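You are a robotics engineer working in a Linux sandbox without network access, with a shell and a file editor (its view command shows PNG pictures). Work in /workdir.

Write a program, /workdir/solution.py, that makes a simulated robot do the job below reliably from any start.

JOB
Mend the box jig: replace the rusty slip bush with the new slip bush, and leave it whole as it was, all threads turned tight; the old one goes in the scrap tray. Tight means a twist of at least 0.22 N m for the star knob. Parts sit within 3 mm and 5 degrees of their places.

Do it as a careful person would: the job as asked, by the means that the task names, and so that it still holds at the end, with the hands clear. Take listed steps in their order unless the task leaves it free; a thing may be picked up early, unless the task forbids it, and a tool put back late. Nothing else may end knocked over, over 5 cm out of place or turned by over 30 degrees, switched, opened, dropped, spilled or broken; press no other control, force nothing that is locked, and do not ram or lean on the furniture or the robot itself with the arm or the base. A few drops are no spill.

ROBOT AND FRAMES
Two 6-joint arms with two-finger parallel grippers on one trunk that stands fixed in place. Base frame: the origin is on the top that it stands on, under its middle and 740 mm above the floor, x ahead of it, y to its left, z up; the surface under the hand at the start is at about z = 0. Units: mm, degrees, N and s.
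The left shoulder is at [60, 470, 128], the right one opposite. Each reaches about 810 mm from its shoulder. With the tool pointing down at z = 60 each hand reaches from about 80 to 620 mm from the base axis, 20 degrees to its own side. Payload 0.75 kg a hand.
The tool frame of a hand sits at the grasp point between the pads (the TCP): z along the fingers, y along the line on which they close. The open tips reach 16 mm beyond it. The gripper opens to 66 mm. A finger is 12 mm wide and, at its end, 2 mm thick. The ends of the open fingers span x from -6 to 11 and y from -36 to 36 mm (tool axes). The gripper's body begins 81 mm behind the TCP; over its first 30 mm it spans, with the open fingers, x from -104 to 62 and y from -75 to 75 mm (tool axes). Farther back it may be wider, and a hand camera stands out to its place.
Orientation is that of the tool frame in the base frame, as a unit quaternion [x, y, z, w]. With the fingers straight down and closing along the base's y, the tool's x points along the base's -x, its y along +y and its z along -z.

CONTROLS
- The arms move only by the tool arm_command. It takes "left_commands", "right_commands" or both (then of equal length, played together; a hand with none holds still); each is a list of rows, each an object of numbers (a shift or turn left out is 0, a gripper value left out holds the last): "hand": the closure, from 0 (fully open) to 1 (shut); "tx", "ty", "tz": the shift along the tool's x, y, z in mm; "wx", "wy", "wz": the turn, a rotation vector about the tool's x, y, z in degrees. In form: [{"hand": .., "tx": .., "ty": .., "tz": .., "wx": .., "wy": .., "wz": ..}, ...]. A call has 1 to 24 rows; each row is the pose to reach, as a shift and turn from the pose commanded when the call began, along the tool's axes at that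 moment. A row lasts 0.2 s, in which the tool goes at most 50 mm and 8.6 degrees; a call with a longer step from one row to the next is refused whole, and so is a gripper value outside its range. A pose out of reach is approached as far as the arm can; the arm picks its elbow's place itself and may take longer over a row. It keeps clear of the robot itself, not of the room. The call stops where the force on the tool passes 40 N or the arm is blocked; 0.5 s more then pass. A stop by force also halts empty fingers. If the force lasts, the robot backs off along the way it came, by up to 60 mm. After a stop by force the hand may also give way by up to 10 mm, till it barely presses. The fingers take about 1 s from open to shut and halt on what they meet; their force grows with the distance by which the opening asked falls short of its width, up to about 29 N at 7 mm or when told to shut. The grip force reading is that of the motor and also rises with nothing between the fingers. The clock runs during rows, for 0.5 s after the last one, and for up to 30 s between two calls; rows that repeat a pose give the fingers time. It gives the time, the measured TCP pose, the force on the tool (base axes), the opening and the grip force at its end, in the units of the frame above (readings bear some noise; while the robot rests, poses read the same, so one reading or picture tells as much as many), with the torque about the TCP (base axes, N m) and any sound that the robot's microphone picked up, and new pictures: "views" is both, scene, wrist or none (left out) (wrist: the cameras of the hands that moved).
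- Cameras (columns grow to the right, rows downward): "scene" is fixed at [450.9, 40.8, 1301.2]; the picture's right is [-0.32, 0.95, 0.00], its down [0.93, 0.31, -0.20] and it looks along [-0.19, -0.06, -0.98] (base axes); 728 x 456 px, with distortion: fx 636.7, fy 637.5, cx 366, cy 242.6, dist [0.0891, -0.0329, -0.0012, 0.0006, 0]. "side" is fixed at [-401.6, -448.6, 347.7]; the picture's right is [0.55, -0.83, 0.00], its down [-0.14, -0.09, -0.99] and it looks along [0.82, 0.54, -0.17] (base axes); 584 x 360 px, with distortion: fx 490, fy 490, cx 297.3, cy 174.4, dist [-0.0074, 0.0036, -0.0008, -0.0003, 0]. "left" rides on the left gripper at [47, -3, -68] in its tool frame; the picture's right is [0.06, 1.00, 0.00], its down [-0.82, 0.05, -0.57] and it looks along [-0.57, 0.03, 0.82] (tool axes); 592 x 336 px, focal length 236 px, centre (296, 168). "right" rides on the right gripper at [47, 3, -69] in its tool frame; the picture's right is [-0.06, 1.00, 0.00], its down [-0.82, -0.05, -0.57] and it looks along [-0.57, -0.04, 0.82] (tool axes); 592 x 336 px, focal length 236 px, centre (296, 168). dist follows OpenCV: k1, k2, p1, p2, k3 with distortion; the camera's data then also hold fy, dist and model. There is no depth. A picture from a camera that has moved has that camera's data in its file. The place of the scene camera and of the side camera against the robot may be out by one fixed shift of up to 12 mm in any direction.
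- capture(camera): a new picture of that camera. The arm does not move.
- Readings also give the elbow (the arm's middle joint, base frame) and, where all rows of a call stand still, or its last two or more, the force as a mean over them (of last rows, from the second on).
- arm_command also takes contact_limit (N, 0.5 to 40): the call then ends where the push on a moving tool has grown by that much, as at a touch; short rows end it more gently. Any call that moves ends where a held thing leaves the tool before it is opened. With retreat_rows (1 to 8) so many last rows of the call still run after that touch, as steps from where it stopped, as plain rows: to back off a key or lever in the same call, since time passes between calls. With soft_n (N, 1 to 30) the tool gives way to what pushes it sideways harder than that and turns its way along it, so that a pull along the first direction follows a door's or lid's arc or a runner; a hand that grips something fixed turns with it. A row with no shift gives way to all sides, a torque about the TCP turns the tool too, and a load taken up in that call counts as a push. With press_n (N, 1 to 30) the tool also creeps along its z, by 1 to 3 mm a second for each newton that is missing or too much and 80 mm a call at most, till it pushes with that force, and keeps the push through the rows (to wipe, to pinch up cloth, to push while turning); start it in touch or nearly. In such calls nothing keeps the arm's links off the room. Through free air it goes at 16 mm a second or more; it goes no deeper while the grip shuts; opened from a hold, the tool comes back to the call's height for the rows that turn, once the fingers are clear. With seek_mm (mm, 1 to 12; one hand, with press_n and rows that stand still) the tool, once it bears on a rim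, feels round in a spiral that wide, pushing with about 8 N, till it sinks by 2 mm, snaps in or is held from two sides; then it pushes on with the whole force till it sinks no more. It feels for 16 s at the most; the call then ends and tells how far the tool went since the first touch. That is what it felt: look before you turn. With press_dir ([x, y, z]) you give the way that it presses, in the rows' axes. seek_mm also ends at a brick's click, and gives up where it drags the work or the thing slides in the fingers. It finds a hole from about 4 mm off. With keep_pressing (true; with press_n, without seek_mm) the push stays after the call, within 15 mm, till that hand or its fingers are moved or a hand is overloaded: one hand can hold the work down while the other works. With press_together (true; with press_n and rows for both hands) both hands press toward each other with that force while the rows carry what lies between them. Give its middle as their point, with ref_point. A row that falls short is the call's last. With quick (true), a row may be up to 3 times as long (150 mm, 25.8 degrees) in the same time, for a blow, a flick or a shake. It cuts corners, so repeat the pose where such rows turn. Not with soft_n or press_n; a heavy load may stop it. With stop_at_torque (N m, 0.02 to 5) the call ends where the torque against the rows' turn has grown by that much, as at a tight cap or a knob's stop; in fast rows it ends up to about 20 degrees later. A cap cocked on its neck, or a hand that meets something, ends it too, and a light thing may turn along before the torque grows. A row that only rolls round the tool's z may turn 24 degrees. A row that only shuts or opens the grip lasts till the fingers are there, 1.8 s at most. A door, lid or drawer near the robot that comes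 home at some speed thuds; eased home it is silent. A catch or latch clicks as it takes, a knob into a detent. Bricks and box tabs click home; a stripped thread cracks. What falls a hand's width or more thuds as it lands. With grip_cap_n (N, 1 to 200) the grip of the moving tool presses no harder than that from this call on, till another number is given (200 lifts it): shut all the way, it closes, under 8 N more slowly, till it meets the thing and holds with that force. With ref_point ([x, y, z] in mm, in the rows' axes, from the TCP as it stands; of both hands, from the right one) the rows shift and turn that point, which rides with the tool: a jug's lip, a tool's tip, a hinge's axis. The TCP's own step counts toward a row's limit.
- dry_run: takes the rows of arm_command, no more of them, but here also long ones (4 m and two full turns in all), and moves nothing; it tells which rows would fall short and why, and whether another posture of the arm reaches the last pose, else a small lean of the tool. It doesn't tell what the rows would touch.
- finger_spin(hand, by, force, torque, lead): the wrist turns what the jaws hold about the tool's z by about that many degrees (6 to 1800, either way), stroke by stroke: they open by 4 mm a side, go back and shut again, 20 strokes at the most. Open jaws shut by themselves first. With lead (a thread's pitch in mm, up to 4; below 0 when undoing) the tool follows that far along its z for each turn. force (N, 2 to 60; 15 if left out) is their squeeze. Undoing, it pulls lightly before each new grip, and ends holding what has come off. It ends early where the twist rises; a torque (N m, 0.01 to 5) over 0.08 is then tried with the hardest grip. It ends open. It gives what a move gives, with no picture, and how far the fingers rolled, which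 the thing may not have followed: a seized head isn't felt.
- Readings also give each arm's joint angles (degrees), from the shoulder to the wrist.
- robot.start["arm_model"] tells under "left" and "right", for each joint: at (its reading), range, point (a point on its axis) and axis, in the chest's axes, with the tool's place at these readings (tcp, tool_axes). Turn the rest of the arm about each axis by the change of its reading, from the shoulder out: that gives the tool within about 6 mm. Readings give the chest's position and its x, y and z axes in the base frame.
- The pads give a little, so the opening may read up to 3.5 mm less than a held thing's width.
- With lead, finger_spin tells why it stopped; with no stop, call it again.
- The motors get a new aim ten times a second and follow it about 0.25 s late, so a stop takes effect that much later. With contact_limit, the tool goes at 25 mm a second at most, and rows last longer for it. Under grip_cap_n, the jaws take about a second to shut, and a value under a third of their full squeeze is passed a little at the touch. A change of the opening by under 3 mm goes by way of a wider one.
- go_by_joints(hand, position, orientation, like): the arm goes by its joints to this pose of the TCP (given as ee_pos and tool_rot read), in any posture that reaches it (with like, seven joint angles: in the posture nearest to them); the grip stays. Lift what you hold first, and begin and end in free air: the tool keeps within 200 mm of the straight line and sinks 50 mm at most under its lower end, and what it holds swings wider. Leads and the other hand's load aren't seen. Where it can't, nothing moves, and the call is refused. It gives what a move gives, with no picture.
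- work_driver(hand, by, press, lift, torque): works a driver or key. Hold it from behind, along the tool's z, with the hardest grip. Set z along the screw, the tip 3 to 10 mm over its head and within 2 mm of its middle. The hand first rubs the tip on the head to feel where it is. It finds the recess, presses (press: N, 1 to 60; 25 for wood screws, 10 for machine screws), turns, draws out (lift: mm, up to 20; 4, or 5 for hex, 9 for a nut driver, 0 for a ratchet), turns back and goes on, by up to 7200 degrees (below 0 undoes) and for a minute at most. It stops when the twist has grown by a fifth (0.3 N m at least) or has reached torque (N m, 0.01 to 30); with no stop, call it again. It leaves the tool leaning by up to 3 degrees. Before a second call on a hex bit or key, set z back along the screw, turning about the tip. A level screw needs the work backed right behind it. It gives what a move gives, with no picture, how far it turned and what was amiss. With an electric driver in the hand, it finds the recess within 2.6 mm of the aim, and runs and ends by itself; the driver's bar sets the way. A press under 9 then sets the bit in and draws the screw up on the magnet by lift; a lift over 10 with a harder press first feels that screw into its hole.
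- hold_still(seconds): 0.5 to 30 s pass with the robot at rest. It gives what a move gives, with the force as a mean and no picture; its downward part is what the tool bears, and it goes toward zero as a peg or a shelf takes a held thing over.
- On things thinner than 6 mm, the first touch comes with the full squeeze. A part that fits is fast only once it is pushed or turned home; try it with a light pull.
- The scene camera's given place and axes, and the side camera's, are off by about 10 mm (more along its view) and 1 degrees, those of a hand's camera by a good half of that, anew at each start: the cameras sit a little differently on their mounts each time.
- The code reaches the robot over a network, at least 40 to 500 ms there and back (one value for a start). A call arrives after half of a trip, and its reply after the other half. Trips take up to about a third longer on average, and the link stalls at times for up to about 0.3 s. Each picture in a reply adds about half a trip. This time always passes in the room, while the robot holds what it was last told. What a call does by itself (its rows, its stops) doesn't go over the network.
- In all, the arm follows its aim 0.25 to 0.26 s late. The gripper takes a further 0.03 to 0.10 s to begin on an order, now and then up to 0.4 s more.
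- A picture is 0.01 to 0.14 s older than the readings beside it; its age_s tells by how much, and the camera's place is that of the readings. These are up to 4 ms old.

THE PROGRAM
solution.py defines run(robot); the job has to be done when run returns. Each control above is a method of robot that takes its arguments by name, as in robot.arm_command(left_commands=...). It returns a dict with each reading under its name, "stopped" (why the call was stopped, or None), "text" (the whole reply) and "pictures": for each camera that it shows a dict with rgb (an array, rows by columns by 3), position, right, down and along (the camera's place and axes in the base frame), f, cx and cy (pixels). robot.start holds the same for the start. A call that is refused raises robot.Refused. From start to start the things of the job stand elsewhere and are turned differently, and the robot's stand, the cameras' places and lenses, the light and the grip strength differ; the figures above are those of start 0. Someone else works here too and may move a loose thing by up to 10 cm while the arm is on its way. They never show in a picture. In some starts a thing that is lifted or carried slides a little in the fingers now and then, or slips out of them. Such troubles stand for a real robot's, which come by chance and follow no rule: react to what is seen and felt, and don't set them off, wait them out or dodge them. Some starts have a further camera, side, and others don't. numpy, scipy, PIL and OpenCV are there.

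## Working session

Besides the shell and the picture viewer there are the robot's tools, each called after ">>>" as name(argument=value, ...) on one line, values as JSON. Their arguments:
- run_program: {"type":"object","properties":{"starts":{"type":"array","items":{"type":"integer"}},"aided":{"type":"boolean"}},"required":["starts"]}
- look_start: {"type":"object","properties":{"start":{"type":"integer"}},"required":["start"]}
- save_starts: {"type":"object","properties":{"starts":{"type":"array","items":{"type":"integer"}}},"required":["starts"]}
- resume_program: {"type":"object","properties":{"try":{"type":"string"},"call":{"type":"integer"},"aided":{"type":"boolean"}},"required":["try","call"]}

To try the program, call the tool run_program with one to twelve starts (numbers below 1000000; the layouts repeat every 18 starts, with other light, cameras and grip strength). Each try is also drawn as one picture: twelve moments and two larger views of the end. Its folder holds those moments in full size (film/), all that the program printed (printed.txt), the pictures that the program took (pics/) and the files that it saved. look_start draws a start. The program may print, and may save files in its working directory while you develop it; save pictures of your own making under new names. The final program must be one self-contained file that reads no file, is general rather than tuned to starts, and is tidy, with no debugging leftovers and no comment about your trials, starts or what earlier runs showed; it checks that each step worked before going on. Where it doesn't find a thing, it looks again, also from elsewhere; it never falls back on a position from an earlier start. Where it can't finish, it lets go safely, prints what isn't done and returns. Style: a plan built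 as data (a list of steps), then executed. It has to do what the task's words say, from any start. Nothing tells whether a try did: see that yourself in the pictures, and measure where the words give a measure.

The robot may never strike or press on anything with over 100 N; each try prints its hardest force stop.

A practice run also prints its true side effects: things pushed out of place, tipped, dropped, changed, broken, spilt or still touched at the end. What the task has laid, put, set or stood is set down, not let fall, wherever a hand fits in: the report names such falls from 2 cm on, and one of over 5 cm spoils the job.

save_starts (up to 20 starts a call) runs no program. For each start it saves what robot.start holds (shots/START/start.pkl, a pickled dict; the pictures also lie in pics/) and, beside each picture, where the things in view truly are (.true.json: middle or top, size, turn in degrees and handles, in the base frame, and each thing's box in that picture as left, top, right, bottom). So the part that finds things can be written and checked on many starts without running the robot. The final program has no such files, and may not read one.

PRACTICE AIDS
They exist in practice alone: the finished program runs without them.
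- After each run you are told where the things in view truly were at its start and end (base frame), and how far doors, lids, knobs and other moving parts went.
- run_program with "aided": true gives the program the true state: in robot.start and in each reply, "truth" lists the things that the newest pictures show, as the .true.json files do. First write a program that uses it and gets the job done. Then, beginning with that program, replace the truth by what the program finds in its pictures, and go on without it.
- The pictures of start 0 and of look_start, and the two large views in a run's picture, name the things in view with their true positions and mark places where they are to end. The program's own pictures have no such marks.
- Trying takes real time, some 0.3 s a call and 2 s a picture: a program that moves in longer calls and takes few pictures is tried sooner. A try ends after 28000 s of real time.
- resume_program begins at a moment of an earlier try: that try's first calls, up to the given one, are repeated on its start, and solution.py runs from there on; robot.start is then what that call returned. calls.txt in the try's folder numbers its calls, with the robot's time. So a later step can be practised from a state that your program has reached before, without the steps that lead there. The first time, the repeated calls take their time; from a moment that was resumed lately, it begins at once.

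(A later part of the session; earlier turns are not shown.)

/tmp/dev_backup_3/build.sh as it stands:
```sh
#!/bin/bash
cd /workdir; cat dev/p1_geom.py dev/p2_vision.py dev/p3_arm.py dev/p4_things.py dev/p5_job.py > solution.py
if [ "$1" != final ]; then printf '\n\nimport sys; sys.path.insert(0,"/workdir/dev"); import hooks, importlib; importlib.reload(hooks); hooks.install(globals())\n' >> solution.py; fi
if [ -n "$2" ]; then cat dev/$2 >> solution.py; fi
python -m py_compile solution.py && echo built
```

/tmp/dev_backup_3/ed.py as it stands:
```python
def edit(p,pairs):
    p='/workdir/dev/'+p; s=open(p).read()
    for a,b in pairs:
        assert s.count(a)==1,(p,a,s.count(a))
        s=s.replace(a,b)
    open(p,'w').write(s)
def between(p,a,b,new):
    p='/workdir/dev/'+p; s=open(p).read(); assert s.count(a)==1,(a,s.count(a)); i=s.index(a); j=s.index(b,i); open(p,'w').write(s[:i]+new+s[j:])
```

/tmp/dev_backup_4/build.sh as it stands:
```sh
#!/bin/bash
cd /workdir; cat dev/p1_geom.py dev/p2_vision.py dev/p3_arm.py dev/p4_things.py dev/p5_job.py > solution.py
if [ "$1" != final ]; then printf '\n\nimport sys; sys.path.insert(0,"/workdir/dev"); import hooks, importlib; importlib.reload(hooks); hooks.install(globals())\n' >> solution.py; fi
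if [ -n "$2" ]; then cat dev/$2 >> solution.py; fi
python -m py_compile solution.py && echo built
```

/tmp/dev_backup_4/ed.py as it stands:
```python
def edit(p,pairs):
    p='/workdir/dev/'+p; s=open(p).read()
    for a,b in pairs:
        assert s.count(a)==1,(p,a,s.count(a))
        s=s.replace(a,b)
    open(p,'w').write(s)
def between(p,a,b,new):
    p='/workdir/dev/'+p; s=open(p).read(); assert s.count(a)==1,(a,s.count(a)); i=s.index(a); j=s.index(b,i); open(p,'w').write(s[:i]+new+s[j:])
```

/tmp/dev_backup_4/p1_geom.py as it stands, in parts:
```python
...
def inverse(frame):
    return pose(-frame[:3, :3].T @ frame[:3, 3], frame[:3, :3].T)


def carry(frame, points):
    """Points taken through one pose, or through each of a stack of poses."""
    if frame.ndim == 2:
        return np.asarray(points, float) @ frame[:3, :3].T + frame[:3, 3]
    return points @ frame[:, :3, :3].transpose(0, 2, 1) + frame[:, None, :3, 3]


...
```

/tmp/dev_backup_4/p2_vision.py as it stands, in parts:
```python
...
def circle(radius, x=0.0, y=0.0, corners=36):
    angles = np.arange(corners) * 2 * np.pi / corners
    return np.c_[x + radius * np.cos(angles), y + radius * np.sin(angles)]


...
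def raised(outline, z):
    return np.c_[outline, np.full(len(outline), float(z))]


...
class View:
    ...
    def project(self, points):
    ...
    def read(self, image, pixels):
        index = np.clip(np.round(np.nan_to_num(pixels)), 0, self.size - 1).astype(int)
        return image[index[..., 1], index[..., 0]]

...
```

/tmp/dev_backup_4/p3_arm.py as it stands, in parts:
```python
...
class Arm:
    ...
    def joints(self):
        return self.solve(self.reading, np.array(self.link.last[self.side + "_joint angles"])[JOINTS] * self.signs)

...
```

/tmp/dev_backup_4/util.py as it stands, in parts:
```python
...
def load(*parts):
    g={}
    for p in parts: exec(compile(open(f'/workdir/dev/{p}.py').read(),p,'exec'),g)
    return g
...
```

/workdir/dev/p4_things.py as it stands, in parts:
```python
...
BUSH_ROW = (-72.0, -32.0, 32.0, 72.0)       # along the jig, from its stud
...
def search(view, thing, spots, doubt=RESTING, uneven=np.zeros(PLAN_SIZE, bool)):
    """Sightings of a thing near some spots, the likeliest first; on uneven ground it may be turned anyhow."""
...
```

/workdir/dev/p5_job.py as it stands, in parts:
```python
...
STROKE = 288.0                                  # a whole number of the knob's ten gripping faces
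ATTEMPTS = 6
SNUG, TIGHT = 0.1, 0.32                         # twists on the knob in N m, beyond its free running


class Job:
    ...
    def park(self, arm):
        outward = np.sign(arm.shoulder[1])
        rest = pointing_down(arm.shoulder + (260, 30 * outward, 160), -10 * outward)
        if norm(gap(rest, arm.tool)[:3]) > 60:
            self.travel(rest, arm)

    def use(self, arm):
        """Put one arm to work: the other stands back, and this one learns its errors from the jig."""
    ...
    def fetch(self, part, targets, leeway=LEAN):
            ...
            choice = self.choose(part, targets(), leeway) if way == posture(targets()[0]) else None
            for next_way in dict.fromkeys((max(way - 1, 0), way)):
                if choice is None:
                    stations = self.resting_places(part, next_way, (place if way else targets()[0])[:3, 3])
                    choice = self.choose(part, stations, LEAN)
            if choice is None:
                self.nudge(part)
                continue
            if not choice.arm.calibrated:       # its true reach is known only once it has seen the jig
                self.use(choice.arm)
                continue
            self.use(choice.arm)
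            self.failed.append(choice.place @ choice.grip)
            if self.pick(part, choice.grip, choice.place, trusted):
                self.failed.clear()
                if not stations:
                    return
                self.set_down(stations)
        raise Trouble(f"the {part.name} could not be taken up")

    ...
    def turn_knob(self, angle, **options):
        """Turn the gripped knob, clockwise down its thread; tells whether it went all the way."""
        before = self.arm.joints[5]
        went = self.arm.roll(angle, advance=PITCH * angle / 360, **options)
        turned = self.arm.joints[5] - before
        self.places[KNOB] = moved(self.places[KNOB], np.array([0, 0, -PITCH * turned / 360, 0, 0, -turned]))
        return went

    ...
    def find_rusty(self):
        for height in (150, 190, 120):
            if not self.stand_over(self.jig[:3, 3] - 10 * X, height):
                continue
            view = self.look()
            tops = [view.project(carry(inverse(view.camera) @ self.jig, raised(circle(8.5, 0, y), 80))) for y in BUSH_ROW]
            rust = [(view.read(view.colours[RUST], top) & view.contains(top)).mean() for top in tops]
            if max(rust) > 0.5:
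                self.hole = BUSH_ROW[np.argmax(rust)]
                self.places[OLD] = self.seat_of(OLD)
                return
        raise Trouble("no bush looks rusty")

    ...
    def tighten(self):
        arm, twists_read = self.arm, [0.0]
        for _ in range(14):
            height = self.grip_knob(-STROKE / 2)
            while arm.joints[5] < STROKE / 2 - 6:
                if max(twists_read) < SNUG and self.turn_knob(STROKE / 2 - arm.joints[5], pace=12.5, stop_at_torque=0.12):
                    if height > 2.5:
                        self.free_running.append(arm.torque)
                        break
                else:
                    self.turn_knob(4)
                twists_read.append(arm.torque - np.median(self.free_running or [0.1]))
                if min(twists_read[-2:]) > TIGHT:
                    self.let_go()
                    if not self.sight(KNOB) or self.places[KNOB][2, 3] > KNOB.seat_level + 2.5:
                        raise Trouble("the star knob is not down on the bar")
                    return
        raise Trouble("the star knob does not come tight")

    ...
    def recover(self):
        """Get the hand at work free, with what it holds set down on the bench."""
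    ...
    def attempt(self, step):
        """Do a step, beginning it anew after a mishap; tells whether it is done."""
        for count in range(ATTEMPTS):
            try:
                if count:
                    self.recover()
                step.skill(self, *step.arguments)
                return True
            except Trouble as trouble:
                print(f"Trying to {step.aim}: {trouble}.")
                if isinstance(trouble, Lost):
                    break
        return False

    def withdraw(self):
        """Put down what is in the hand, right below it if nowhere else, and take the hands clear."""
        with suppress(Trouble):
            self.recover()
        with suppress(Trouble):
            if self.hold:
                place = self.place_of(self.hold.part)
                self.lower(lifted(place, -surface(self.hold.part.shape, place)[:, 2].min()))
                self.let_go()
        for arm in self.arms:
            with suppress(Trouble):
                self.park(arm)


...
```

```bash
cd /workdir/dev; python - <<'E'
from ed import *
edit('p5_job.py',[
('''            if not choice.arm.calibrated:       # its true reach is known only once it has seen the jig
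                self.use(choice.arm)
                continue
            self.use(choice.arm)
            self.failed.append''','''            reach_known = choice.arm.calibrated
            self.use(choice.arm)
            if not reach_known:
                continue
            self.failed.append'''),
('''            tops = [view.project(carry(inverse(view.camera) @ self.jig, raised(circle(8.5, 0, y), 80))) for y in BUSH_ROW]
''','''            jig = inverse(view.camera) @ self.jig
            tops = [view.project(carry(jig, raised(circle(8.5, 0, y), 80))) for y in BUSH_ROW]
'''),
('''                if max(twists_read) < SNUG and self.turn_knob(STROKE / 2 - arm.joints[5], pace=12.5, stop_at_torque=0.12):
''','''                rest = STROKE / 2 - arm.joints[5]
                if max(twists_read) < SNUG and self.turn_knob(rest, pace=12.5, stop_at_torque=0.12):
'''),
('''            except Trouble as trouble:
                print(f"Trying to {step.aim}: {trouble}.")
                if isinstance(trouble, Lost):
                    break
''','''            except MISHAPS as mishap:
                print(f"Trying to {step.aim}: {mishap}.")
                if isinstance(mishap, Lost):
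                    break
'''),
('''        with suppress(Trouble):
            self.recover()
        with suppress(Trouble):
''','''        with suppress(*MISHAPS):
            self.recover()
        with suppress(*MISHAPS):
'''),
('''            with suppress(Trouble):
                self.park(arm)''','''            with suppress(*MISHAPS):
                self.park(arm)'''),
('''ATTEMPTS = 6
''','''ATTEMPTS = 6
MISHAPS = (Trouble, LookupError, ValueError)    # the latter two where a search or a fit comes up empty
'''),
])
E
cd ..; dev/build.sh dev;  awk 'length>120{print FILENAME":"FNR": "length}' dev/p[1-5]*.py
```

```text
built
```

>>> run_program(starts=[210,211,212,213,214,215,216,217,218,219,220,221], aided=true)

```text
start 210: the program ran to its end; ended at 498 s after 230 calls; force stops 0; side effects: none; picture: runs/028_start210/film.png
truly, at the start (base frame, mm): slip bush middle [322.0, -48.0, 62.0], turned -90.0 degrees; slip bush middle [322.0, -88.0, 62.0], turned -90.0 degrees; new slip bush middle [411.0, -108.0, 18.0], turned 159.0 degrees; slip bush middle [322.0, -192.0, 62.0], turned -90.0 degrees; keeper bar middle [322.0, -120.0, 85.0], turned -90.0 degrees; star knob middle [322.0, -120.0, 102.0], turned -90.0 degrees; rusty slip bush middle [322.0, -152.0, 62.0], turned -90.0 degrees; scrap tray top [292.0, 150.0, 4.0], turned -90.0 degrees; scrap tray middle [292.0, 150.0, 18.0], turned -90.0 degrees; leaflet middle [566.0, -139.0, 133.0], turned -92.0 degrees
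truly, at the end (base frame, mm): slip bush middle [322.0, -48.0, 62.0], turned -90.0 degrees; slip bush middle [322.0, -88.0, 62.0], turned -90.0 degrees; new slip bush middle [322.0, -152.0, 62.0], turned 137.0 degrees; slip bush middle [322.0, -192.0, 62.0], turned -90.0 degrees; keeper bar middle [322.0, -120.0, 85.0], turned -90.0 degrees; star knob middle [322.0, -120.0, 102.0], turned 32.0 degrees; rusty slip bush middle [277.0, 187.0, 22.0], turned -102.0 degrees; scrap tray top [292.0, 150.0, 4.0], turned -90.0 degrees; dust cap middle [304.0, 535.0, 9.0], turned 0.0 degrees; dust cap middle [366.0, 535.0, 9.0], turned 0.0 degrees; dust cap middle [242.0, 535.0, 9.0], turned 0.0 degrees; dust cap middle [428.0, 535.0, 9.0], turned 0.0 degrees; cream clamp block middle [257.0, 644.0, 8.0], turned -90.0 degrees; cream clamp block middle [423.0, 644.0, 8.0], turned -90.0 degrees; brown clamp block middle [257.0, 698.0, 12.0], turned -90.0 degrees; brown clamp block middle [423.0, 698.0, 12.0], turned -90.0 degrees
The jig is mended.

start 211: the program ran to its end; ended at 562 s after 239 calls; force stops 0; side effects: none; picture: runs/028_start211/film.png
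truly, at the start (base frame, mm): slip bush middle [222.0, 52.0, 62.0], turned -90.0 degrees; slip bush middle [222.0, 12.0, 62.0], turned -90.0 degrees; new slip bush middle [315.0, -90.0, 18.0], turned 22.0 degrees; slip bush middle [222.0, -92.0, 62.0], turned -90.0 degrees; keeper bar middle [222.0, -20.0, 85.0], turned -90.0 degrees; star knob middle [222.0, -20.0, 102.0], turned -90.0 degrees; rusty slip bush middle [222.0, -52.0, 62.0], turned -90.0 degrees; scrap tray top [192.0, 250.0, 4.0], turned -90.0 degrees; scrap tray middle [192.0, 250.0, 18.0], turned -90.0 degrees; leaflet middle [471.0, -26.0, 133.0], turned -86.0 degrees
truly, at the end (base frame, mm): slip bush middle [222.0, 52.0, 62.0], turned -90.0 degrees; slip bush middle [222.0, 12.0, 62.0], turned -90.0 degrees; new slip bush middle [222.0, -52.0, 62.0], turned -1.0 degrees; slip bush middle [222.0, -92.0, 62.0], turned -90.0 degrees; keeper bar middle [222.0, -20.0, 85.0], turned -90.0 degrees; star knob middle [222.0, -20.0, 102.0], turned -42.0 degrees; rusty slip bush middle [191.0, 249.0, 22.0], turned -76.0 degrees; scrap tray top [192.0, 250.0, 4.0], turned -90.0 degrees; dust cap middle [328.0, 635.0, 9.0], turned 0.0 degrees; dust cap middle [266.0, 635.0, 9.0], turned 0.0 degrees; dust cap middle [204.0, 635.0, 9.0], turned 0.0 degrees; dust cap middle [142.0, 635.0, 9.0], turned 0.0 degrees; cream clamp block middle [323.0, 744.0, 8.0], turned -90.0 degrees; brown clamp block middle [323.0, 798.0, 12.0], turned -90.0 degrees; scrap tray middle [192.0, 250.0, 18.0], turned -90.0 degrees; brown clamp block middle [157.0, 798.0, 12.0], turned -90.0 degrees
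The jig is mended.

start 212: the program ran to its end; ended at 521 s after 251 calls; force stops 0; side effects: none; picture: runs/028_start212/film.png
truly, at the start (base frame, mm): slip bush middle [322.0, 102.0, 62.0], turned -90.0 degrees; slip bush middle [322.0, 62.0, 62.0], turned -90.0 degrees; new slip bush middle [405.0, -54.0, 18.0], turned -126.0 degrees; slip bush middle [322.0, -42.0, 62.0], turned -90.0 degrees; keeper bar middle [322.0, 30.0, 85.0], turned -90.0 degrees; star knob middle [322.0, 30.0, 102.0], turned -90.0 degrees; rusty slip bush middle [322.0, -2.0, 62.0], turned -90.0 degrees; scrap tray top [292.0, 300.0, 4.0], turned -90.0 degrees; scrap tray middle [292.0, 300.0, 18.0], turned -90.0 degrees; leaflet middle [583.0, 90.0, 133.0], turned -89.0 degrees; dust cap middle [366.0, 685.0, 9.0], turned 0.0 degrees; dust cap middle [428.0, 685.0, 9.0], turned 0.0 degrees; dust cap middle [304.0, 685.0, 9.0], turned 0.0 degrees
truly, at the end (base frame, mm): slip bush middle [322.0, 102.0, 62.0], turned -90.0 degrees; slip bush middle [322.0, 62.0, 62.0], turned -90.0 degrees; new slip bush middle [322.0, -2.0, 62.0], turned 65.0 degrees; slip bush middle [322.0, -42.0, 62.0], turned -90.0 degrees; keeper bar middle [322.0, 30.0, 85.0], turned -90.0 degrees; star knob middle [322.0, 30.0, 102.0], turned 104.0 degrees; rusty slip bush middle [293.0, 300.0, 22.0], turned -59.0 degrees; scrap tray top [292.0, 300.0, 4.0], turned -90.0 degrees; scrap tray middle [292.0, 300.0, 18.0], turned -90.0 degrees
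The jig is mended.

start 213: the program ran to its end; ended at 583 s after 249 calls; force stops 0; side effects: none; picture: runs/028_start213/film.png
truly, at the start (base frame, mm): slip bush middle [172.0, 52.0, 62.0], turned -90.0 degrees; slip bush middle [172.0, 12.0, 62.0], turned -90.0 degrees; new slip bush middle [244.0, -161.0, 18.0], turned 90.0 degrees; slip bush middle [172.0, -92.0, 62.0], turned -90.0 degrees; keeper bar middle [172.0, -20.0, 85.0], turned -90.0 degrees; star knob middle [172.0, -20.0, 102.0], turned -90.0 degrees; rusty slip bush middle [172.0, -52.0, 62.0], turned -90.0 degrees; scrap tray top [142.0, 250.0, 4.0], turned -90.0 degrees; leaflet middle [388.0, -35.0, 133.0], turned -94.0 degrees; scrap tray middle [142.0, 250.0, 18.0], turned -90.0 degrees
truly, at the end (base frame, mm): slip bush middle [172.0, 52.0, 62.0], turned -90.0 degrees; slip bush middle [172.0, 12.0, 62.0], turned -90.0 degrees; new slip bush middle [172.0, -52.0, 62.0], turned -19.0 degrees; slip bush middle [172.0, -92.0, 62.0], turned -90.0 degrees; keeper bar middle [172.0, -19.0, 85.0], turned -90.0 degrees; star knob middle [172.0, -20.0, 102.0], turned 178.0 degrees; rusty slip bush middle [142.0, 249.0, 22.0], turned -74.0 degrees; scrap tray top [142.0, 250.0, 4.0], turned -90.0 degrees; dust cap middle [278.0, 635.0, 9.0], turned 0.0 degrees; dust cap middle [216.0, 635.0, 9.0], turned 0.0 degrees; cream clamp block middle [273.0, 744.0, 8.0], turned -90.0 degrees; scrap tray middle [142.0, 250.0, 18.0], turned -90.0 degrees; brown clamp block middle [273.0, 798.0, 12.0], turned -90.0 degrees; cream clamp block middle [107.0, 744.0, 8.0], turned -90.0 degrees
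The jig is mended.

start 214: the program ran to its end; ended at 544 s after 244 calls; force stops 0; side effects: none; picture: runs/028_start214/film.png
truly, at the start (base frame, mm): slip bush middle [172.0, 52.0, 62.0], turned -90.0 degrees; slip bush middle [172.0, 12.0, 62.0], turned -90.0 degrees; new slip bush middle [213.0, -180.0, 18.0], turned -112.0 degrees; slip bush middle [172.0, -92.0, 62.0], turned -90.0 degrees; keeper bar middle [172.0, -20.0, 85.0], turned -90.0 degrees; star knob middle [172.0, -20.0, 102.0], turned -90.0 degrees; rusty slip bush middle [172.0, -52.0, 62.0], turned -90.0 degrees; scrap tray top [142.0, 250.0, 4.0], turned -90.0 degrees; leaflet middle [386.0, 13.0, 133.0], turned -86.0 degrees; scrap tray middle [142.0, 250.0, 18.0], turned -90.0 degrees
truly, at the end (base frame, mm): slip bush middle [172.0, 52.0, 62.0], turned -90.0 degrees; slip bush middle [172.0, 12.0, 62.0], turned -90.0 degrees; new slip bush middle [172.0, -52.0, 62.0], turned -97.0 degrees; slip bush middle [172.0, -92.0, 62.0], turned -90.0 degrees; keeper bar middle [171.0, -21.0, 85.0], turned -90.0 degrees; star knob middle [172.0, -20.0, 102.0], turned 109.0 degrees; rusty slip bush middle [143.0, 249.0, 22.0], turned -75.0 degrees; scrap tray top [142.0, 250.0, 4.0], turned -90.0 degrees; dust cap middle [278.0, 635.0, 9.0], turned 0.0 degrees; dust cap middle [216.0, 635.0, 9.0], turned 0.0 degrees; dust cap middle [154.0, 635.0, 9.0], turned 0.0 degrees; cream clamp block middle [273.0, 744.0, 8.0], turned -90.0 degrees; scrap tray middle [142.0, 250.0, 18.0], turned -90.0 degrees; brown clamp block middle [273.0, 798.0, 12.0], turned -90.0 degrees; cream clamp block middle [107.0, 744.0, 8.0], turned -90.0 degrees
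The jig is mended.

start 215: the program ran to its end; ended at 530 s after 235 calls; force stops 0; side effects: none; picture: runs/028_start215/film.png
truly, at the start (base frame, mm): slip bush middle [322.0, -48.0, 62.0], turned -90.0 degrees; slip bush middle [322.0, -88.0, 62.0], turned -90.0 degrees; new slip bush middle [399.0, -104.0, 18.0], turned -27.0 degrees; slip bush middle [322.0, -192.0, 62.0], turned -90.0 degrees; keeper bar middle [322.0, -120.0, 85.0], turned -90.0 degrees; star knob middle [322.0, -120.0, 102.0], turned -90.0 degrees; rusty slip bush middle [322.0, -152.0, 62.0], turned -90.0 degrees; scrap tray top [292.0, 150.0, 4.0], turned -90.0 degrees; scrap tray middle [292.0, 150.0, 18.0], turned -90.0 degrees; leaflet middle [561.0, -231.0, 133.0], turned -92.0 degrees
truly, at the end (base frame, mm): slip bush middle [322.0, -48.0, 62.0], turned -90.0 degrees; slip bush middle [322.0, -88.0, 62.0], turned -90.0 degrees; new slip bush middle [322.0, -152.0, 62.0], turned -42.0 degrees; slip bush middle [322.0, -192.0, 62.0], turned -90.0 degrees; keeper bar middle [322.0, -120.0, 85.0], turned -90.0 degrees; star knob middle [322.0, -120.0, 102.0], turned 35.0 degrees; rusty slip bush middle [293.0, 151.0, 22.0], turned -150.0 degrees; scrap tray top [292.0, 150.0, 4.0], turned -90.0 degrees; dust cap middle [304.0, 535.0, 9.0], turned 0.0 degrees; dust cap middle [366.0, 535.0, 9.0], turned 0.0 degrees; dust cap middle [242.0, 535.0, 9.0], turned 0.0 degrees; dust cap middle [428.0, 535.0, 9.0], turned 0.0 degrees; cream clamp block middle [257.0, 644.0, 8.0], turned -90.0 degrees; cream clamp block middle [423.0, 644.0, 8.0], turned -90.0 degrees; brown clamp block middle [257.0, 698.0, 12.0], turned -90.0 degrees; brown clamp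 block middle [423.0, 698.0, 12.0], turned -90.0 degrees
The jig is mended.

start 216: the program ran to its end; ended at 477 s after 237 calls; force stops 0; side effects: none; picture: runs/028_start216/film.png
truly, at the start (base frame, mm): slip bush middle [322.0, -48.0, 62.0], turned -90.0 degrees; slip bush middle [322.0, -88.0, 62.0], turned -90.0 degrees; new slip bush middle [251.0, -80.0, 18.0], turned -9.0 degrees; slip bush middle [322.0, -192.0, 62.0], turned -90.0 degrees; keeper bar middle [322.0, -120.0, 85.0], turned -90.0 degrees; star knob middle [322.0, -120.0, 102.0], turned -90.0 degrees; rusty slip bush middle [322.0, -152.0, 62.0], turned -90.0 degrees; scrap tray top [292.0, 150.0, 4.0], turned -90.0 degrees; scrap tray middle [292.0, 150.0, 18.0], turned -90.0 degrees; leaflet middle [515.0, -175.0, 133.0], turned -104.0 degrees
truly, at the end (base frame, mm): slip bush middle [322.0, -48.0, 62.0], turned -90.0 degrees; slip bush middle [322.0, -88.0, 62.0], turned -90.0 degrees; new slip bush middle [322.0, -152.0, 62.0], turned -39.0 degrees; slip bush middle [322.0, -192.0, 62.0], turned -90.0 degrees; keeper bar middle [321.0, -120.0, 85.0], turned -90.0 degrees; star knob middle [322.0, -120.0, 102.0], turned 38.0 degrees; rusty slip bush middle [293.0, 145.0, 22.0], turned -104.0 degrees; scrap tray top [292.0, 151.0, 4.0], turned -90.0 degrees; leaflet middle [515.0, -175.0, 133.0], turned -104.0 degrees
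The jig is mended.

start 217: the program ran to its end; ended at 516 s after 261 calls; force stops 0; side effects: none; picture: runs/028_start217/film.png
truly, at the start (base frame, mm): slip bush middle [222.0, 102.0, 62.0], turned -90.0 degrees; slip bush middle [222.0, 62.0, 62.0], turned -90.0 degrees; new slip bush middle [148.0, -261.0, 18.0], turned 105.0 degrees; slip bush middle [222.0, -42.0, 62.0], turned -90.0 degrees; keeper bar middle [222.0, 30.0, 85.0], turned -90.0 degrees; star knob middle [222.0, 30.0, 102.0], turned -90.0 degrees; rusty slip bush middle [222.0, -2.0, 62.0], turned -90.0 degrees; scrap tray top [192.0, 300.0, 4.0], turned -90.0 degrees; leaflet middle [450.0, -80.0, 133.0], turned -98.0 degrees; scrap tray middle [192.0, 300.0, 18.0], turned -90.0 degrees
truly, at the end (base frame, mm): slip bush middle [222.0, 102.0, 62.0], turned -90.0 degrees; slip bush middle [222.0, 62.0, 62.0], turned -90.0 degrees; new slip bush middle [222.0, -2.0, 62.0], turned 113.0 degrees; slip bush middle [222.0, -42.0, 62.0], turned -90.0 degrees; keeper bar middle [222.0, 29.0, 85.0], turned -90.0 degrees; star knob middle [222.0, 30.0, 102.0], turned -40.0 degrees; rusty slip bush middle [193.0, 298.0, 22.0], turned -74.0 degrees; scrap tray top [192.0, 300.0, 4.0], turned -90.0 degrees; dust cap middle [328.0, 685.0, 9.0], turned 0.0 degrees; dust cap middle [266.0, 685.0, 9.0], turned 0.0 degrees; dust cap middle [204.0, 685.0, 9.0], turned 0.0 degrees; scrap tray middle [192.0, 300.0, 18.0], turned -90.0 degrees; dust cap middle [142.0, 685.0, 9.0], turned 0.0 degrees; cream clamp block middle [323.0, 794.0, 8.0], turned -90.0 degrees; cream clamp block middle [157.0, 794.0, 8.0], turned -90.0 degrees; brown clamp block middle [323.0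, 848.0, 12.0], turned -90.0 degrees
Trying to start the star knob on its thread: the star knob has not caught its thread.
The jig is mended.

start 218: the program ran to its end; ended at 532 s after 244 calls; force stops 0; side effects: none; picture: runs/028_start218/film.png
truly, at the start (base frame, mm): slip bush middle [222.0, 2.0, 62.0], turned -90.0 degrees; slip bush middle [222.0, -38.0, 62.0], turned -90.0 degrees; new slip bush middle [215.0, -360.0, 18.0], turned 78.0 degrees; slip bush middle [222.0, -142.0, 62.0], turned -90.0 degrees; keeper bar middle [222.0, -70.0, 85.0], turned -90.0 degrees; star knob middle [222.0, -70.0, 102.0], turned -90.0 degrees; rusty slip bush middle [222.0, -102.0, 62.0], turned -90.0 degrees; scrap tray top [192.0, 200.0, 4.0], turned -90.0 degrees; leaflet middle [433.0, -165.0, 133.0], turned -75.0 degrees; dust cap middle [328.0, 585.0, 9.0], turned 0.0 degrees; dust cap middle [266.0, 585.0, 9.0], turned 0.0 degrees; dust cap middle [204.0, 585.0, 9.0], turned 0.0 degrees; dust cap middle [142.0, 585.0, 9.0], turned 0.0 degrees; cream clamp block middle [323.0, 694.0, 8.0], turned -90.0 degrees; cream clamp block middle [157.0, 694.0, 8.0], turned -90.0 degrees; brown clamp block middle [323.0, 748.0, 12.0], turned -90.0 degrees
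truly, at the end (base frame, mm): slip bush middle [222.0, 2.0, 62.0], turned -90.0 degrees; slip bush middle [222.0, -38.0, 62.0], turned -90.0 degrees; new slip bush middle [222.0, -102.0, 62.0], turned 53.0 degrees; slip bush middle [222.0, -142.0, 62.0], turned -90.0 degrees; keeper bar middle [222.0, -69.0, 85.0], turned -90.0 degrees; star knob middle [222.0, -70.0, 102.0], turned 160.0 degrees; rusty slip bush middle [193.0, 204.0, 22.0], turned -149.0 degrees; scrap tray top [192.0, 201.0, 4.0], turned -90.0 degrees; dust cap middle [328.0, 585.0, 9.0], turned 0.0 degrees; dust cap middle [266.0, 585.0, 9.0], turned 0.0 degrees; dust cap middle [204.0, 585.0, 9.0], turned 0.0 degrees; dust cap middle [142.0, 585.0, 9.0], turned 0.0 degrees; cream clamp block middle [323.0, 694.0, 8.0], turned -90.0 degrees; cream clamp block middle [157.0, 694.0, 8.0], turned -90.0 degrees; leaflet middle [433.0, -165.0, 133.0], turned -75.0 degrees; brown clamp block middle [323.0, 748.0, 12.0], turned -90.0 degrees
The jig is mended.

start 219: the program ran to its end; ended at 581 s after 279 calls; force stops 0; side effects: none; picture: runs/028_start219/film.png
truly, at the start (base frame, mm): slip bush middle [322.0, -48.0, 62.0], turned -90.0 degrees; slip bush middle [322.0, -88.0, 62.0], turned -90.0 degrees; new slip bush middle [303.0, -440.0, 12.0], turned 1.0 degrees; slip bush middle [322.0, -192.0, 62.0], turned -90.0 degrees; keeper bar middle [322.0, -120.0, 85.0], turned -90.0 degrees; star knob middle [322.0, -120.0, 102.0], turned -90.0 degrees; rusty slip bush middle [322.0, -152.0, 62.0], turned -90.0 degrees; scrap tray top [292.0, 150.0, 4.0], turned -90.0 degrees; scrap tray middle [292.0, 150.0, 18.0], turned -90.0 degrees; leaflet middle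 [514.0, -20.0, 133.0], turned -84.0 degrees
truly, at the end (base frame, mm): slip bush middle [322.0, -48.0, 62.0], turned -90.0 degrees; slip bush middle [322.0, -88.0, 62.0], turned -90.0 degrees; new slip bush middle [322.0, -152.0, 62.0], turned 6.0 degrees; slip bush middle [322.0, -192.0, 62.0], turned -90.0 degrees; keeper bar middle [322.0, -119.0, 85.0], turned -90.0 degrees; star knob middle [322.0, -120.0, 102.0], turned 33.0 degrees; rusty slip bush middle [293.0, 154.0, 22.0], turned -148.0 degrees; scrap tray top [292.0, 150.0, 4.0], turned -90.0 degrees; dust cap middle [304.0, 535.0, 9.0], turned 0.0 degrees; dust cap middle [366.0, 535.0, 9.0], turned 0.0 degrees; dust cap middle [242.0, 535.0, 9.0], turned 0.0 degrees; dust cap middle [428.0, 535.0, 9.0], turned 0.0 degrees; cream clamp block middle [257.0, 644.0, 8.0], turned -90.0 degrees; cream clamp block middle [423.0, 644.0, 8.0], turned -90.0 degrees
The jig is mended.

start 220: the program ran to its end; ended at 564 s after 303 calls; force stops 0; side effects: none; picture: runs/028_start220/film.png
truly, at the start (base frame, mm): slip bush middle [322.0, 52.0, 62.0], turned -90.0 degrees; slip bush middle [322.0, 12.0, 62.0], turned -90.0 degrees; new slip bush middle [212.0, -228.0, 18.0], turned 19.0 degrees; slip bush middle [322.0, -92.0, 62.0], turned -90.0 degrees; keeper bar middle [322.0, -20.0, 85.0], turned -90.0 degrees; star knob middle [322.0, -20.0, 102.0], turned -90.0 degrees; rusty slip bush middle [322.0, -52.0, 62.0], turned -90.0 degrees; scrap tray top [292.0, 250.0, 4.0], turned -90.0 degrees; scrap tray middle [292.0, 250.0, 18.0], turned -90.0 degrees; leaflet middle [535.0, 26.0, 133.0], turned -75.0 degrees
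truly, at the end (base frame, mm): slip bush middle [322.0, 52.0, 62.0], turned -90.0 degrees; slip bush middle [322.0, 12.0, 62.0], turned -90.0 degrees; new slip bush middle [322.0, -52.0, 62.0], turned 15.0 degrees; slip bush middle [322.0, -92.0, 62.0], turned -90.0 degrees; keeper bar middle [321.0, -20.0, 85.0], turned -90.0 degrees; star knob middle [322.0, -20.0, 102.0], turned 106.0 degrees; rusty slip bush middle [293.0, 248.0, 22.0], turned -60.0 degrees; scrap tray top [292.0, 250.0, 4.0], turned -90.0 degrees; dust cap middle [242.0, 635.0, 9.0], turned 0.0 degrees; scrap tray middle [292.0, 250.0, 18.0], turned -90.0 degrees
Trying to put the keeper bar back: the keeper bar has slipped out of the fingers.
Trying to put the keeper bar back: the keeper bar has slipped out of the fingers.
The jig is mended.

start 221: the program ran to its end; ended at 568 s after 278 calls; force stops 0; side effects: none; picture: runs/028_start221/film.png
truly, at the start (base frame, mm): slip bush middle [272.0, 2.0, 62.0], turned -90.0 degrees; slip bush middle [272.0, -38.0, 62.0], turned -90.0 degrees; new slip bush middle [285.0, -215.0, 18.0], turned 98.0 degrees; slip bush middle [272.0, -142.0, 62.0], turned -90.0 degrees; keeper bar middle [272.0, -70.0, 85.0], turned -90.0 degrees; star knob middle [272.0, -70.0, 102.0], turned -90.0 degrees; rusty slip bush middle [272.0, -102.0, 62.0], turned -90.0 degrees; scrap tray top [242.0, 200.0, 4.0], turned -90.0 degrees; scrap tray middle [242.0, 200.0, 18.0], turned -90.0 degrees; leaflet middle [526.0, -80.0, 133.0], turned -91.0 degrees
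truly, at the end (base frame, mm): slip bush middle [272.0, 2.0, 62.0], turned -90.0 degrees; slip bush middle [272.0, -38.0, 62.0], turned -90.0 degrees; new slip bush middle [272.0, -102.0, 62.0], turned 71.0 degrees; slip bush middle [272.0, -142.0, 62.0], turned -90.0 degrees; keeper bar middle [271.0, -70.0, 85.0], turned -90.0 degrees; star knob middle [272.0, -70.0, 102.0], turned 30.0 degrees; rusty slip bush middle [244.0, 196.0, 22.0], turned -61.0 degrees; scrap tray top [242.0, 200.0, 4.0], turned -90.0 degrees; dust cap middle [316.0, 585.0, 9.0], turned 0.0 degrees; dust cap middle [378.0, 585.0, 9.0], turned 0.0 degrees; dust cap middle [192.0, 585.0, 9.0], turned 0.0 degrees; cream clamp block middle [373.0, 694.0, 8.0], turned -90.0 degrees; cream clamp block middle [207.0, 694.0, 8.0], turned -90.0 degrees; brown clamp block middle [373.0, 748.0, 12.0], turned -90.0 degrees; brown clamp block middle [207.0, 748.0, 12.0], turned -90.0 degrees; scrap tray middle [242.0, 200.0, 18.0], turned -90.0 degrees
Trying to set the star knob aside: the star knob has slipped out of the fingers.
Trying to put the keeper bar back: the keeper bar has slipped out of the fingers.
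The jig is mended.
```

```bash
cd /workdir; f() { sed -E 's/^ *//; s/ +/ /g; s/\[ /[/g' | cut -c1-175; }; grep -B16 "not caught" runs/028_start217/dbg.txt | grep -v "learn\|pic " | head -16 | f; for s in 220 221; do echo == $s; grep -B3 -E "!! (lift_out|travel|put_in|lower).*slipped" runs/028_start$s/dbg.txt | grep -E "move|TEXT" | f;  grep -A14 "PRINT Trying" runs/028_start$s/dbg.txt | grep -m4 -E "TRUE" | f; done
```

```text
=> True
put_in star knob 7.50 -144.00 
carry_over ([0. 0. 90. 0. 0.]) 26 -144.00 
travel v[-0.2 -0.5 139.5 72. 0.5] 
move v[-57.1 55.7 139.5 72. 0.5] v[-0.2 -0.5 139.5 72. 0.5] pace=25 => #169 l v[0.7 -0.7 137.1 71.9 0.5] op 33.2 F[-1.6, 5.8, -1.7] Tz -0.03
see_grip 
fit see_grip (0.66, 76)
fit see_grip (0.68, 77)
=> held [-1.17 0.09 23.63 -0.24 -1.14 0.03] at [1.3 0.5 112.9 71.9 0.7] TRUE ([1.0, -1.0, 126.0], 144.0, 1)
move v[-0.2 -0.7 129.6 72. 1.2] pace=4 => #171 l v[0.8 -1.1 131. 72. 1.2] op 33.2 F[2.1, -6.3, 1.4] Tz 0.0
move v[-0.2 -0.7 129.6 72. 1.2] pace=4 => #172 l v[0.7 -1. 131. 72. 1.2] op 33.2 F[1.6, -6.4, 1.2] Tz 0.03
move v[-0.2 -0.7 119.6 72. 1.2] pace=2 free=False => #173 l v[0.6 -1.6 121.8 72.1 1.1] op 33.2 F[0.6, 0.3, 14.2] Tz -0.06
roll 283.53 advance=0.98 pace=12.50 stop_at_torque=0.15 => #174 l v[-2.3 -2.3 122.3 148.4 1.7] op 33.2 F[-1.1, -1.9, 12.8] Tz 0.02
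move v[-2.3 -2.3 129.3 148.4 1.7] pace=2 free=False => #175 l v[-2.6 -2.5 130.3 148.5 1.8] op 33.2 F[-0.1, 0.0, -2.8] Tz -0.01
!! start_knob Trouble('the star knob has not caught its thread')
PRINT Trying to start the star knob on its thread: the star knob has not caught its thread.
== 220
TEXT stopped in row 9 (right hand): the held thing left the tool; the commanded pose is now the measured one
move v[-56.8 -52.8 134.6 90.3 0.2] v[-0. 3.6 134.6 90.3 0.2] pace=25 => #171 r v[-51.1 -50.7 120.9 91. 1.6] op 0.0 F[2.4, 5.1, 0.2] Tz -0.03 STOP stopped in row 9 (right hand)
TEXT stopped in row 10 (right hand): the held thing left the tool; the commanded pose is now the measured one
move v[-142.6 -95.5 52.8 124.6 0.4] pace=4 free=False contact_limit=30 => #190 r v[-143.3 -95.8 51.7 124.6 0.1] op 0.0 F[0.5, 0.1, -0.2] Tz 0.01 STOP stopped in row 10 (right 
== 221
move v[-123.3 -132. 31.8 144. 0.5] pace=10 free=True => #72 r v[-120.3 -128.9 38.8 144.3 1.1] op 18.1 F[2.8, -1.6, 23.5] Tz -0.08
move v[-143.1 -170.2 53.4 109.4 0.2] pace=4 free=False contact_limit=30 => #170 r v[-142. -170.2 53.3 109.4 0.2] op 0.0 F[0.2, 0.4, -3.3] Tz -0.01
```

```bash
cd /workdir; f() { sed -E 's/^ *//; s/ +/ /g; s/\[ /[/g' | cut -c1-175; }; awk '/STATE 3/{c++} c>=1' runs/028_start221/dbg.txt | grep -vE "learn|pic |travel|stand_over|!!|set_down|carry_over" | head -22 | f; grep -h -E "^ *roll .*stop_at_torque=0.15" -B1 -A1 runs/02[78]*/dbg.txt | grep -v "^--" | grep -oE "=> #[0-9]+ [lr] v\[[^]]*\] op [0-9.]+ F\[[^]]*\]" | sed -E 's/=> #[0-9]+ //; s/ +/ /g; s/\[ /[/; s/ op [0-9.]+//' | awk '{print $1,$2,$3,$4,$NF}' | paste - - - 
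```

```text
STATE 3 after call 69 real 211 cpu 17 clock 167.3
set_aside star knob 
move v[-66.8 -75.4 138.7 143.8 0.2] v[-123.5 -131.9 58.7 143.8 0.2] pace=25 => #70 r v[-122.9 -132.1 57.7 143.7 0.7] op 33.3 F[1.7, 4.3, -1.8] Tz 0.03
see_grip 
fit see_grip (0.88, 91)
=> held [-0.52 0.02 23.81 0.16 -0.49 72.02] at [-123.4 -132.1 33.9 71.7 0.2] TRUE ([-124.0, -130.0, 47.0], 0.0, 0)
lower [-123.8 -131.9 0. 71.9 0. ] 
SLIDE? star knob [-2.2 -1.17 10.64] -> [-4.75 3.81 24.74] tilt 0 -> 28
move v[-123.3 -132. 31.8 144. 0.5] pace=10 free=True => #72 r v[-120.3 -128.9 38.8 144.3 1.1] op 18.1 F[2.8, -1.6, 23.5] Tz -0.08
PRINT Trying to set the star knob aside: the star knob has slipped out of the fingers.
recover 
let_go 
set_fingers 32.10 => #73 r v[-122. -128.2 36.9 144.2 0.9] op 32.1 F[-0.7, 0.4, 13.0] Tz 0.01
move v[-122. -128.2 68.9 144.2 0.9] pace=10 => #74 r v[-122.5 -128.4 67.1 144.6 0.7] op 32.1 F[0.7, -0.5, -2.9] Tz 0.01
STATE 3 after call 74 real 222 cpu 18 clock 176.7
set_aside star knob 
fetch star knob _ 
find star knob 
fell_back star knob 
set_fingers 66.00 => #75 r v[-122.4 -127.3 68.5 144.6 0.9] op 66.0 F[0.4, -0.7, -3.3] Tz -0.01
move v[-120.3 -128.9 210. -0.1 0. ] pace=35 => #76 r v[-120.6 -128.7 210. 0.1 0.2] op 66.0 F[0.2, 0.4, -2.9] Tz 0.02
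search star knob ((0.56,[-119. -127.7 4.8 -143.6 31.4]))
r v[-0.4 0.5 121.1 11.3]	r v[-0.2 0.6 120. 11.5]	r v[-0.2 0.6 120.3 -26.6]
l v[0.8 -0.7 122.4 9.4]	l v[1.3 -0.4 120.8 7.8]	l v[0.8 -0. 122.3 -24.8]
r v[1.8 1.3 122.3 9.9]	r v[0.5 1.4 120.5 7.7]	r v[0.3 1.3 121.6 -25.4]
r v[0.5 0.6 121.6 15.2]	r v[-0.4 1. 120.2 5.9]	r v[-0.6 0.8 121.2 -27.5]
r v[0.3 0.1 122. -1.7]	r v[-1.1 0.8 121.5 -6.6]	r v[-1.1 0.9 121.6 -25.5]
r v[0.9 0. 122.2 11.5]	r v[1.1 -0.2 120.4 6.7]	r v[0.8 0. 120.7 -29.5]
l v[0.8 0.5 121.7 14.7]	l v[0.3 0.5 120.3 9.6]	l v[0.3 0.5 120.4 -22.4]
r v[-0.2 0.2 120.6 -2.7]	r v[-0.4 0.3 120.1 3.4]	r v[-0.2 0.1 120.9 -29.9]
r v[-0.2 0.3 122.1 14.2]	r v[-0.7 0.5 120.7 10.7]	r v[-0.6 -0.1 121.9 -22.5]
r v[1. 4.9 122.1 12.6]	r v[12.1 -0.7 115.8 5.3]	r v[12.6 -0.7 122.6 -2.3]
r v[1.4 1.3 127.4 12.9]	r v[-0.1 1.8 125.7 5.4]	r v[0.1 1.6 126.5 -26.7]
r v[0.5 -0.8 121.8 1.0]	r v[-0.9 0.1 121.2 -13.4]	r v[-1. -0.5 122.6 -25.7]
r v[0.5 -0. 122.5 15.1]	r v[0.4 0.1 120.6 11.2]	r v[0.3 0.1 121.1 -26.9]
r v[-0.1 -0.1 123. 12.2]	r v[-0.1 -0.3 121.4 4.9]	r v[-0.1 -0.2 122. -26.4]
r v[1.1 0.4 121.7 13.2]	r v[0.1 1.1 120.3 6.9]	r v[0.1 0.7 120.7 -25.7]
l v[0.4 1. 121.6 13.8]	l v[-0.7 0.5 120. 13.6]	l v[-0.7 0.5 120.4 -26.9]
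r v[1.2 -0. 120.1 11.4]	r v[-0.4 0.3 118.8 6.8]	r v[0.1 -0.2 120.5 -25.8]
r v[-0.1 1.4 120.4 11.1]	r v[0.2 1.3 120.6 -25.1]	r v[0.4 -0.1 123.1 15.1]
r v[0.2 -0.2 121.6 8.1]	r v[0.1 -0.3 122.4 -27.9]	r v[0.3 -0.4 122. 8.4]
r v[0.4 -0.6 120.1 12.0]	r v[0.7 -0.7 121.1 -24.6]	l v[0.6 -1.6 121.8 14.2]
l v[-2.3 -2.3 122.3 12.8]	l v[-2.6 -2.5 130.3 -2.8]	l v[-0.2 -0.7 119.4 12.4]
l v[1.1 0.3 118.1 8.3]	l v[1.2 0.4 119.2 -22.9]	r v[0.6 0. 120. 10.0]
r v[0.3 -0.5 118.2 8.3]	r v[0.5 -0.7 119.8 -26.1]	r v[0.2 -0.9 119.2 11.4]
r v[-0.1 -0.8 117.4 5.3]	r v[-0.4 -1. 118.6 -27.1]	r v[-0. -0.1 121.8 11.8]
r v[0.3 -0.4 120.3 11.3]	r v[0.3 -0.3 120.4 -29.2]	r v[1.6 -0.1 121.4 8.1]
r v[1.3 -0.1 121.9 -27.5]		
```

```bash
cd /workdir; ls runs/028_start221/pics | head -30 | tr '\n' ' '; grep -n "MOVED" runs/028_start221/dbg.txt | head -5 | cut -c1-150; python - <<'E'
import glob,cv2,numpy as np
fs=sorted(glob.glob('runs/028_start221/pics/*.png'))
sc=[f for f in fs if 'scene' in f]; print(sc[:4])
import pickle
L=pickle.load(open('runs/028_start221/log.pkl','rb'))
p=[x for x in L if x['tag'] in('#71','#77')]
a=cv2.imread(sc[1]); b=np.vstack([x['pic']['rgb'][...,::-1] for x in p]); b=cv2.resize(b,(int(b.shape[1]*456/b.shape[0]),456))
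cv2.imwrite('/tmp/m.png',np.hstack([a,b]))
E
```

```text
000_left.json 000_left.png 000_right.json 000_right.png 000_scene.json 000_scene.png 000_side.json 000_side.png 006_scene.json 006_scene.png 007_scene.json 007_scene.png 008_right.json 008_right.png 011_right.json 011_right.png 015_right.json 015_right.png 021_right.json 021_right.png 030_right.json 030_right.png 041_right.json 041_right.png 049_right.json 049_right.png 057_right.json 057_right.png 065_right.json 065_right.png 121:  MOVED star knob [  0.   0. 110.] -> [  0.   0. 116.] tilt 1 call 67
['runs/028_start221/pics/000_scene.png', 'runs/028_start221/pics/006_scene.png', 'runs/028_start221/pics/007_scene.png', 'runs/028_start221/pics/320_scene.png']
```

View /tmp/m.png

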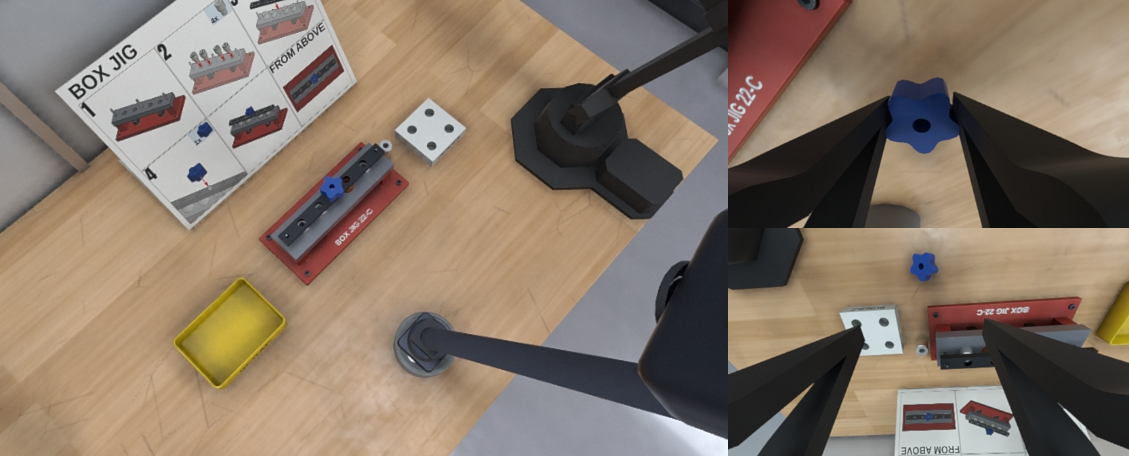

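```bash
cd /workdir; python - <<'E'
import glob,re,numpy as np
for f in sorted(glob.glob('runs/*/dbg.txt')):
    L=open(f).read().split('\n')
    for i,l in enumerate(L):
        m=re.search(r"DROP \((\d+), '(\w+) slip bush'\) at v?\[([^\]]*)\]",l)
        if not m: continue
        a=np.array(m[3].split(),float); fin=None
        for k in L[i:i+400]:
            if fin is not None and ('lift_out' in k or 'nudge' in k or 'Lost' in k): break
            q=re.search(r"LANDED \(\[([^\]]*)\], [-\d.]+, (\d+)",k)
            if q: fin=(np.array(q[1].split(','),float),q[2])
            q=re.search(r"MOVED "+m[2]+r" slip bush .* -> \[([^\]]*)\] tilt (\d+)",k)
            if q and fin is not None: fin=(np.array(q[1].split(),float),q[2])
        if fin: print(f[5:16],m[2][:3],a[[0,1,2,4]].round().astype(int),'->',fin[0].astype(int),fin[1],'d',int(np.hypot(*(fin[0]-a[:3])[:2])))
E
```

```text
017_start19 rus [  0   7 127   2] -> [  0 -32  62] 0 d 38
017_start23 rus [-48  84  92   7] -> [-190   97   12] 90 d 142
017_start24 rus [ -1  42 121   1] -> [-3 72 92] 90 d 29
017_start28 rus [ -1   4 123   2] -> [-85  69  12] 90 d 105
017_start29 rus [  0 -33  99   1] -> [-80  40  12] 90 d 107
017_start30 rus [  0  17 143   3] -> [-100   13   12] 90 d 100
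017_start31 rus [  0  20 125   1] -> [ 86 -37  12] 90 d 102
018_start36 rus [  0 -32  44   0] -> [  0 -32  62] 0 d 0
018_start36 new [-54 -32  97   0] -> [-67 -95  18] 112 d 63
018_start38 rus [-22 -34  95   4] -> [-23 -35  80] 0 d 0
018_start39 rus [-43  72 113  32] -> [-62 170  12] 90 d 99
018_start39 new [ 116 -336   32    2] -> [ 118 -303   12] 90 d 33
018_start42 rus [-54  52  94   1] -> [-55  53  30] 0 d 1
018_start43 rus [ -1  21 145   1] -> [-20  -4  74] 90 d 30
018_start44 rus [-18 -34 116   1] -> [-20   0  74] 90 d 34
018_start44 new [  0 -33  62   0] -> [  0 -32  62] 0 d 1
018_start46 rus [-49   2 110   1] -> [-382 -118   12] 90 d 353
018_start47 rus [-31  -2 120   1] -> [-139  -11   12] 90 d 108
018_start47 new [-141  -33   41    0] -> [-140  -33   18] 0 d 1
024_start36 rus [  0 -33  44   1] -> [  0 -32  62] 0 d 1
024_start36 new [-54 -29 100   0] -> [-124  -51   18] 180 d 73
024_start37 rus [ -6 107 112   0] -> [  5 170  18] 180 d 63
024_start37 new [ -70 -317   40    1] -> [ -42 -331   12] 90 d 31
024_start38 rus [ -6 -16 120   4] -> [ 20 -39  74] 91 d 34
024_start38 new [  -3 -198   80    1] -> [  -2 -199   42] 0 d 1
024_start39 rus [  6  94 143  34] -> [-70  44  17] 109 d 90
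024_start39 new [ 111 -335   32    6] -> [ 112 -335   18] 0 d 1
024_start40 rus [ -8 -36  89   1] -> [ 17 -30  74] 91 d 26
024_start40 new [-218 -196   50   12] -> [-203 -229   12] 90 d 36
024_start41 rus [  0  18 145   1] -> [-219   -8   12] 90 d 220
024_start41 new [  5 -84 118   0] -> [141 -91  12] 90 d 135
024_start42 rus [ -5  68 147   1] -> [-8 67 98] 0 d 2
024_start42 new [ -49 -147   59    1] -> [ -48 -147   18] 0 d 1
024_start43 rus [  9  -1 122  19] -> [ 88 -28  12] 90 d 83
024_start44 rus [-18 -43  95   2] -> [-17 -42  80] 0 d 1
024_start44 new [  0 -34  65   1] -> [  0 -25  72] 48 d 8
024_start46 rus [  0  55 127   1] -> [-18   7  79] 51 d 50
024_start47 rus [  0  10 137   7] -> [80 96 12] 90 d 117
025_start38 rus [-18 -32 114   1] -> [-18 -31  80] 0 d 0
025_start38 new [  -4 -194   81    1] -> [  -4 -194   42] 0 d 0
025_start39 rus [  5  92 146  34] -> [-801 -506 -728] 90 d 1003
025_start40 rus [  0 -31 106   1] -> [  0 -39  72] 54 d 8
025_start43 rus [ -1  21 146   2] -> [-103   30   12] 90 d 102
025_start44 rus [  1 -22 109   1] -> [  1 -21  80] 0 d 1
025_start44 new [  0 -32  58   0] -> [  0 -32  62] 0 d 0
025_start45 rus [ -5  93 112   1] -> [-560  391 -728] 90 d 629
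025_start46 rus [ -2   1 132   2] -> [-92  59  12] 90 d 107
025_start47 rus [  0   2 139   0] -> [-312  140   12] 90 d 340
025_start47 new [-139  -33   42    1] -> [-137  -34   18] 0 d 1
```

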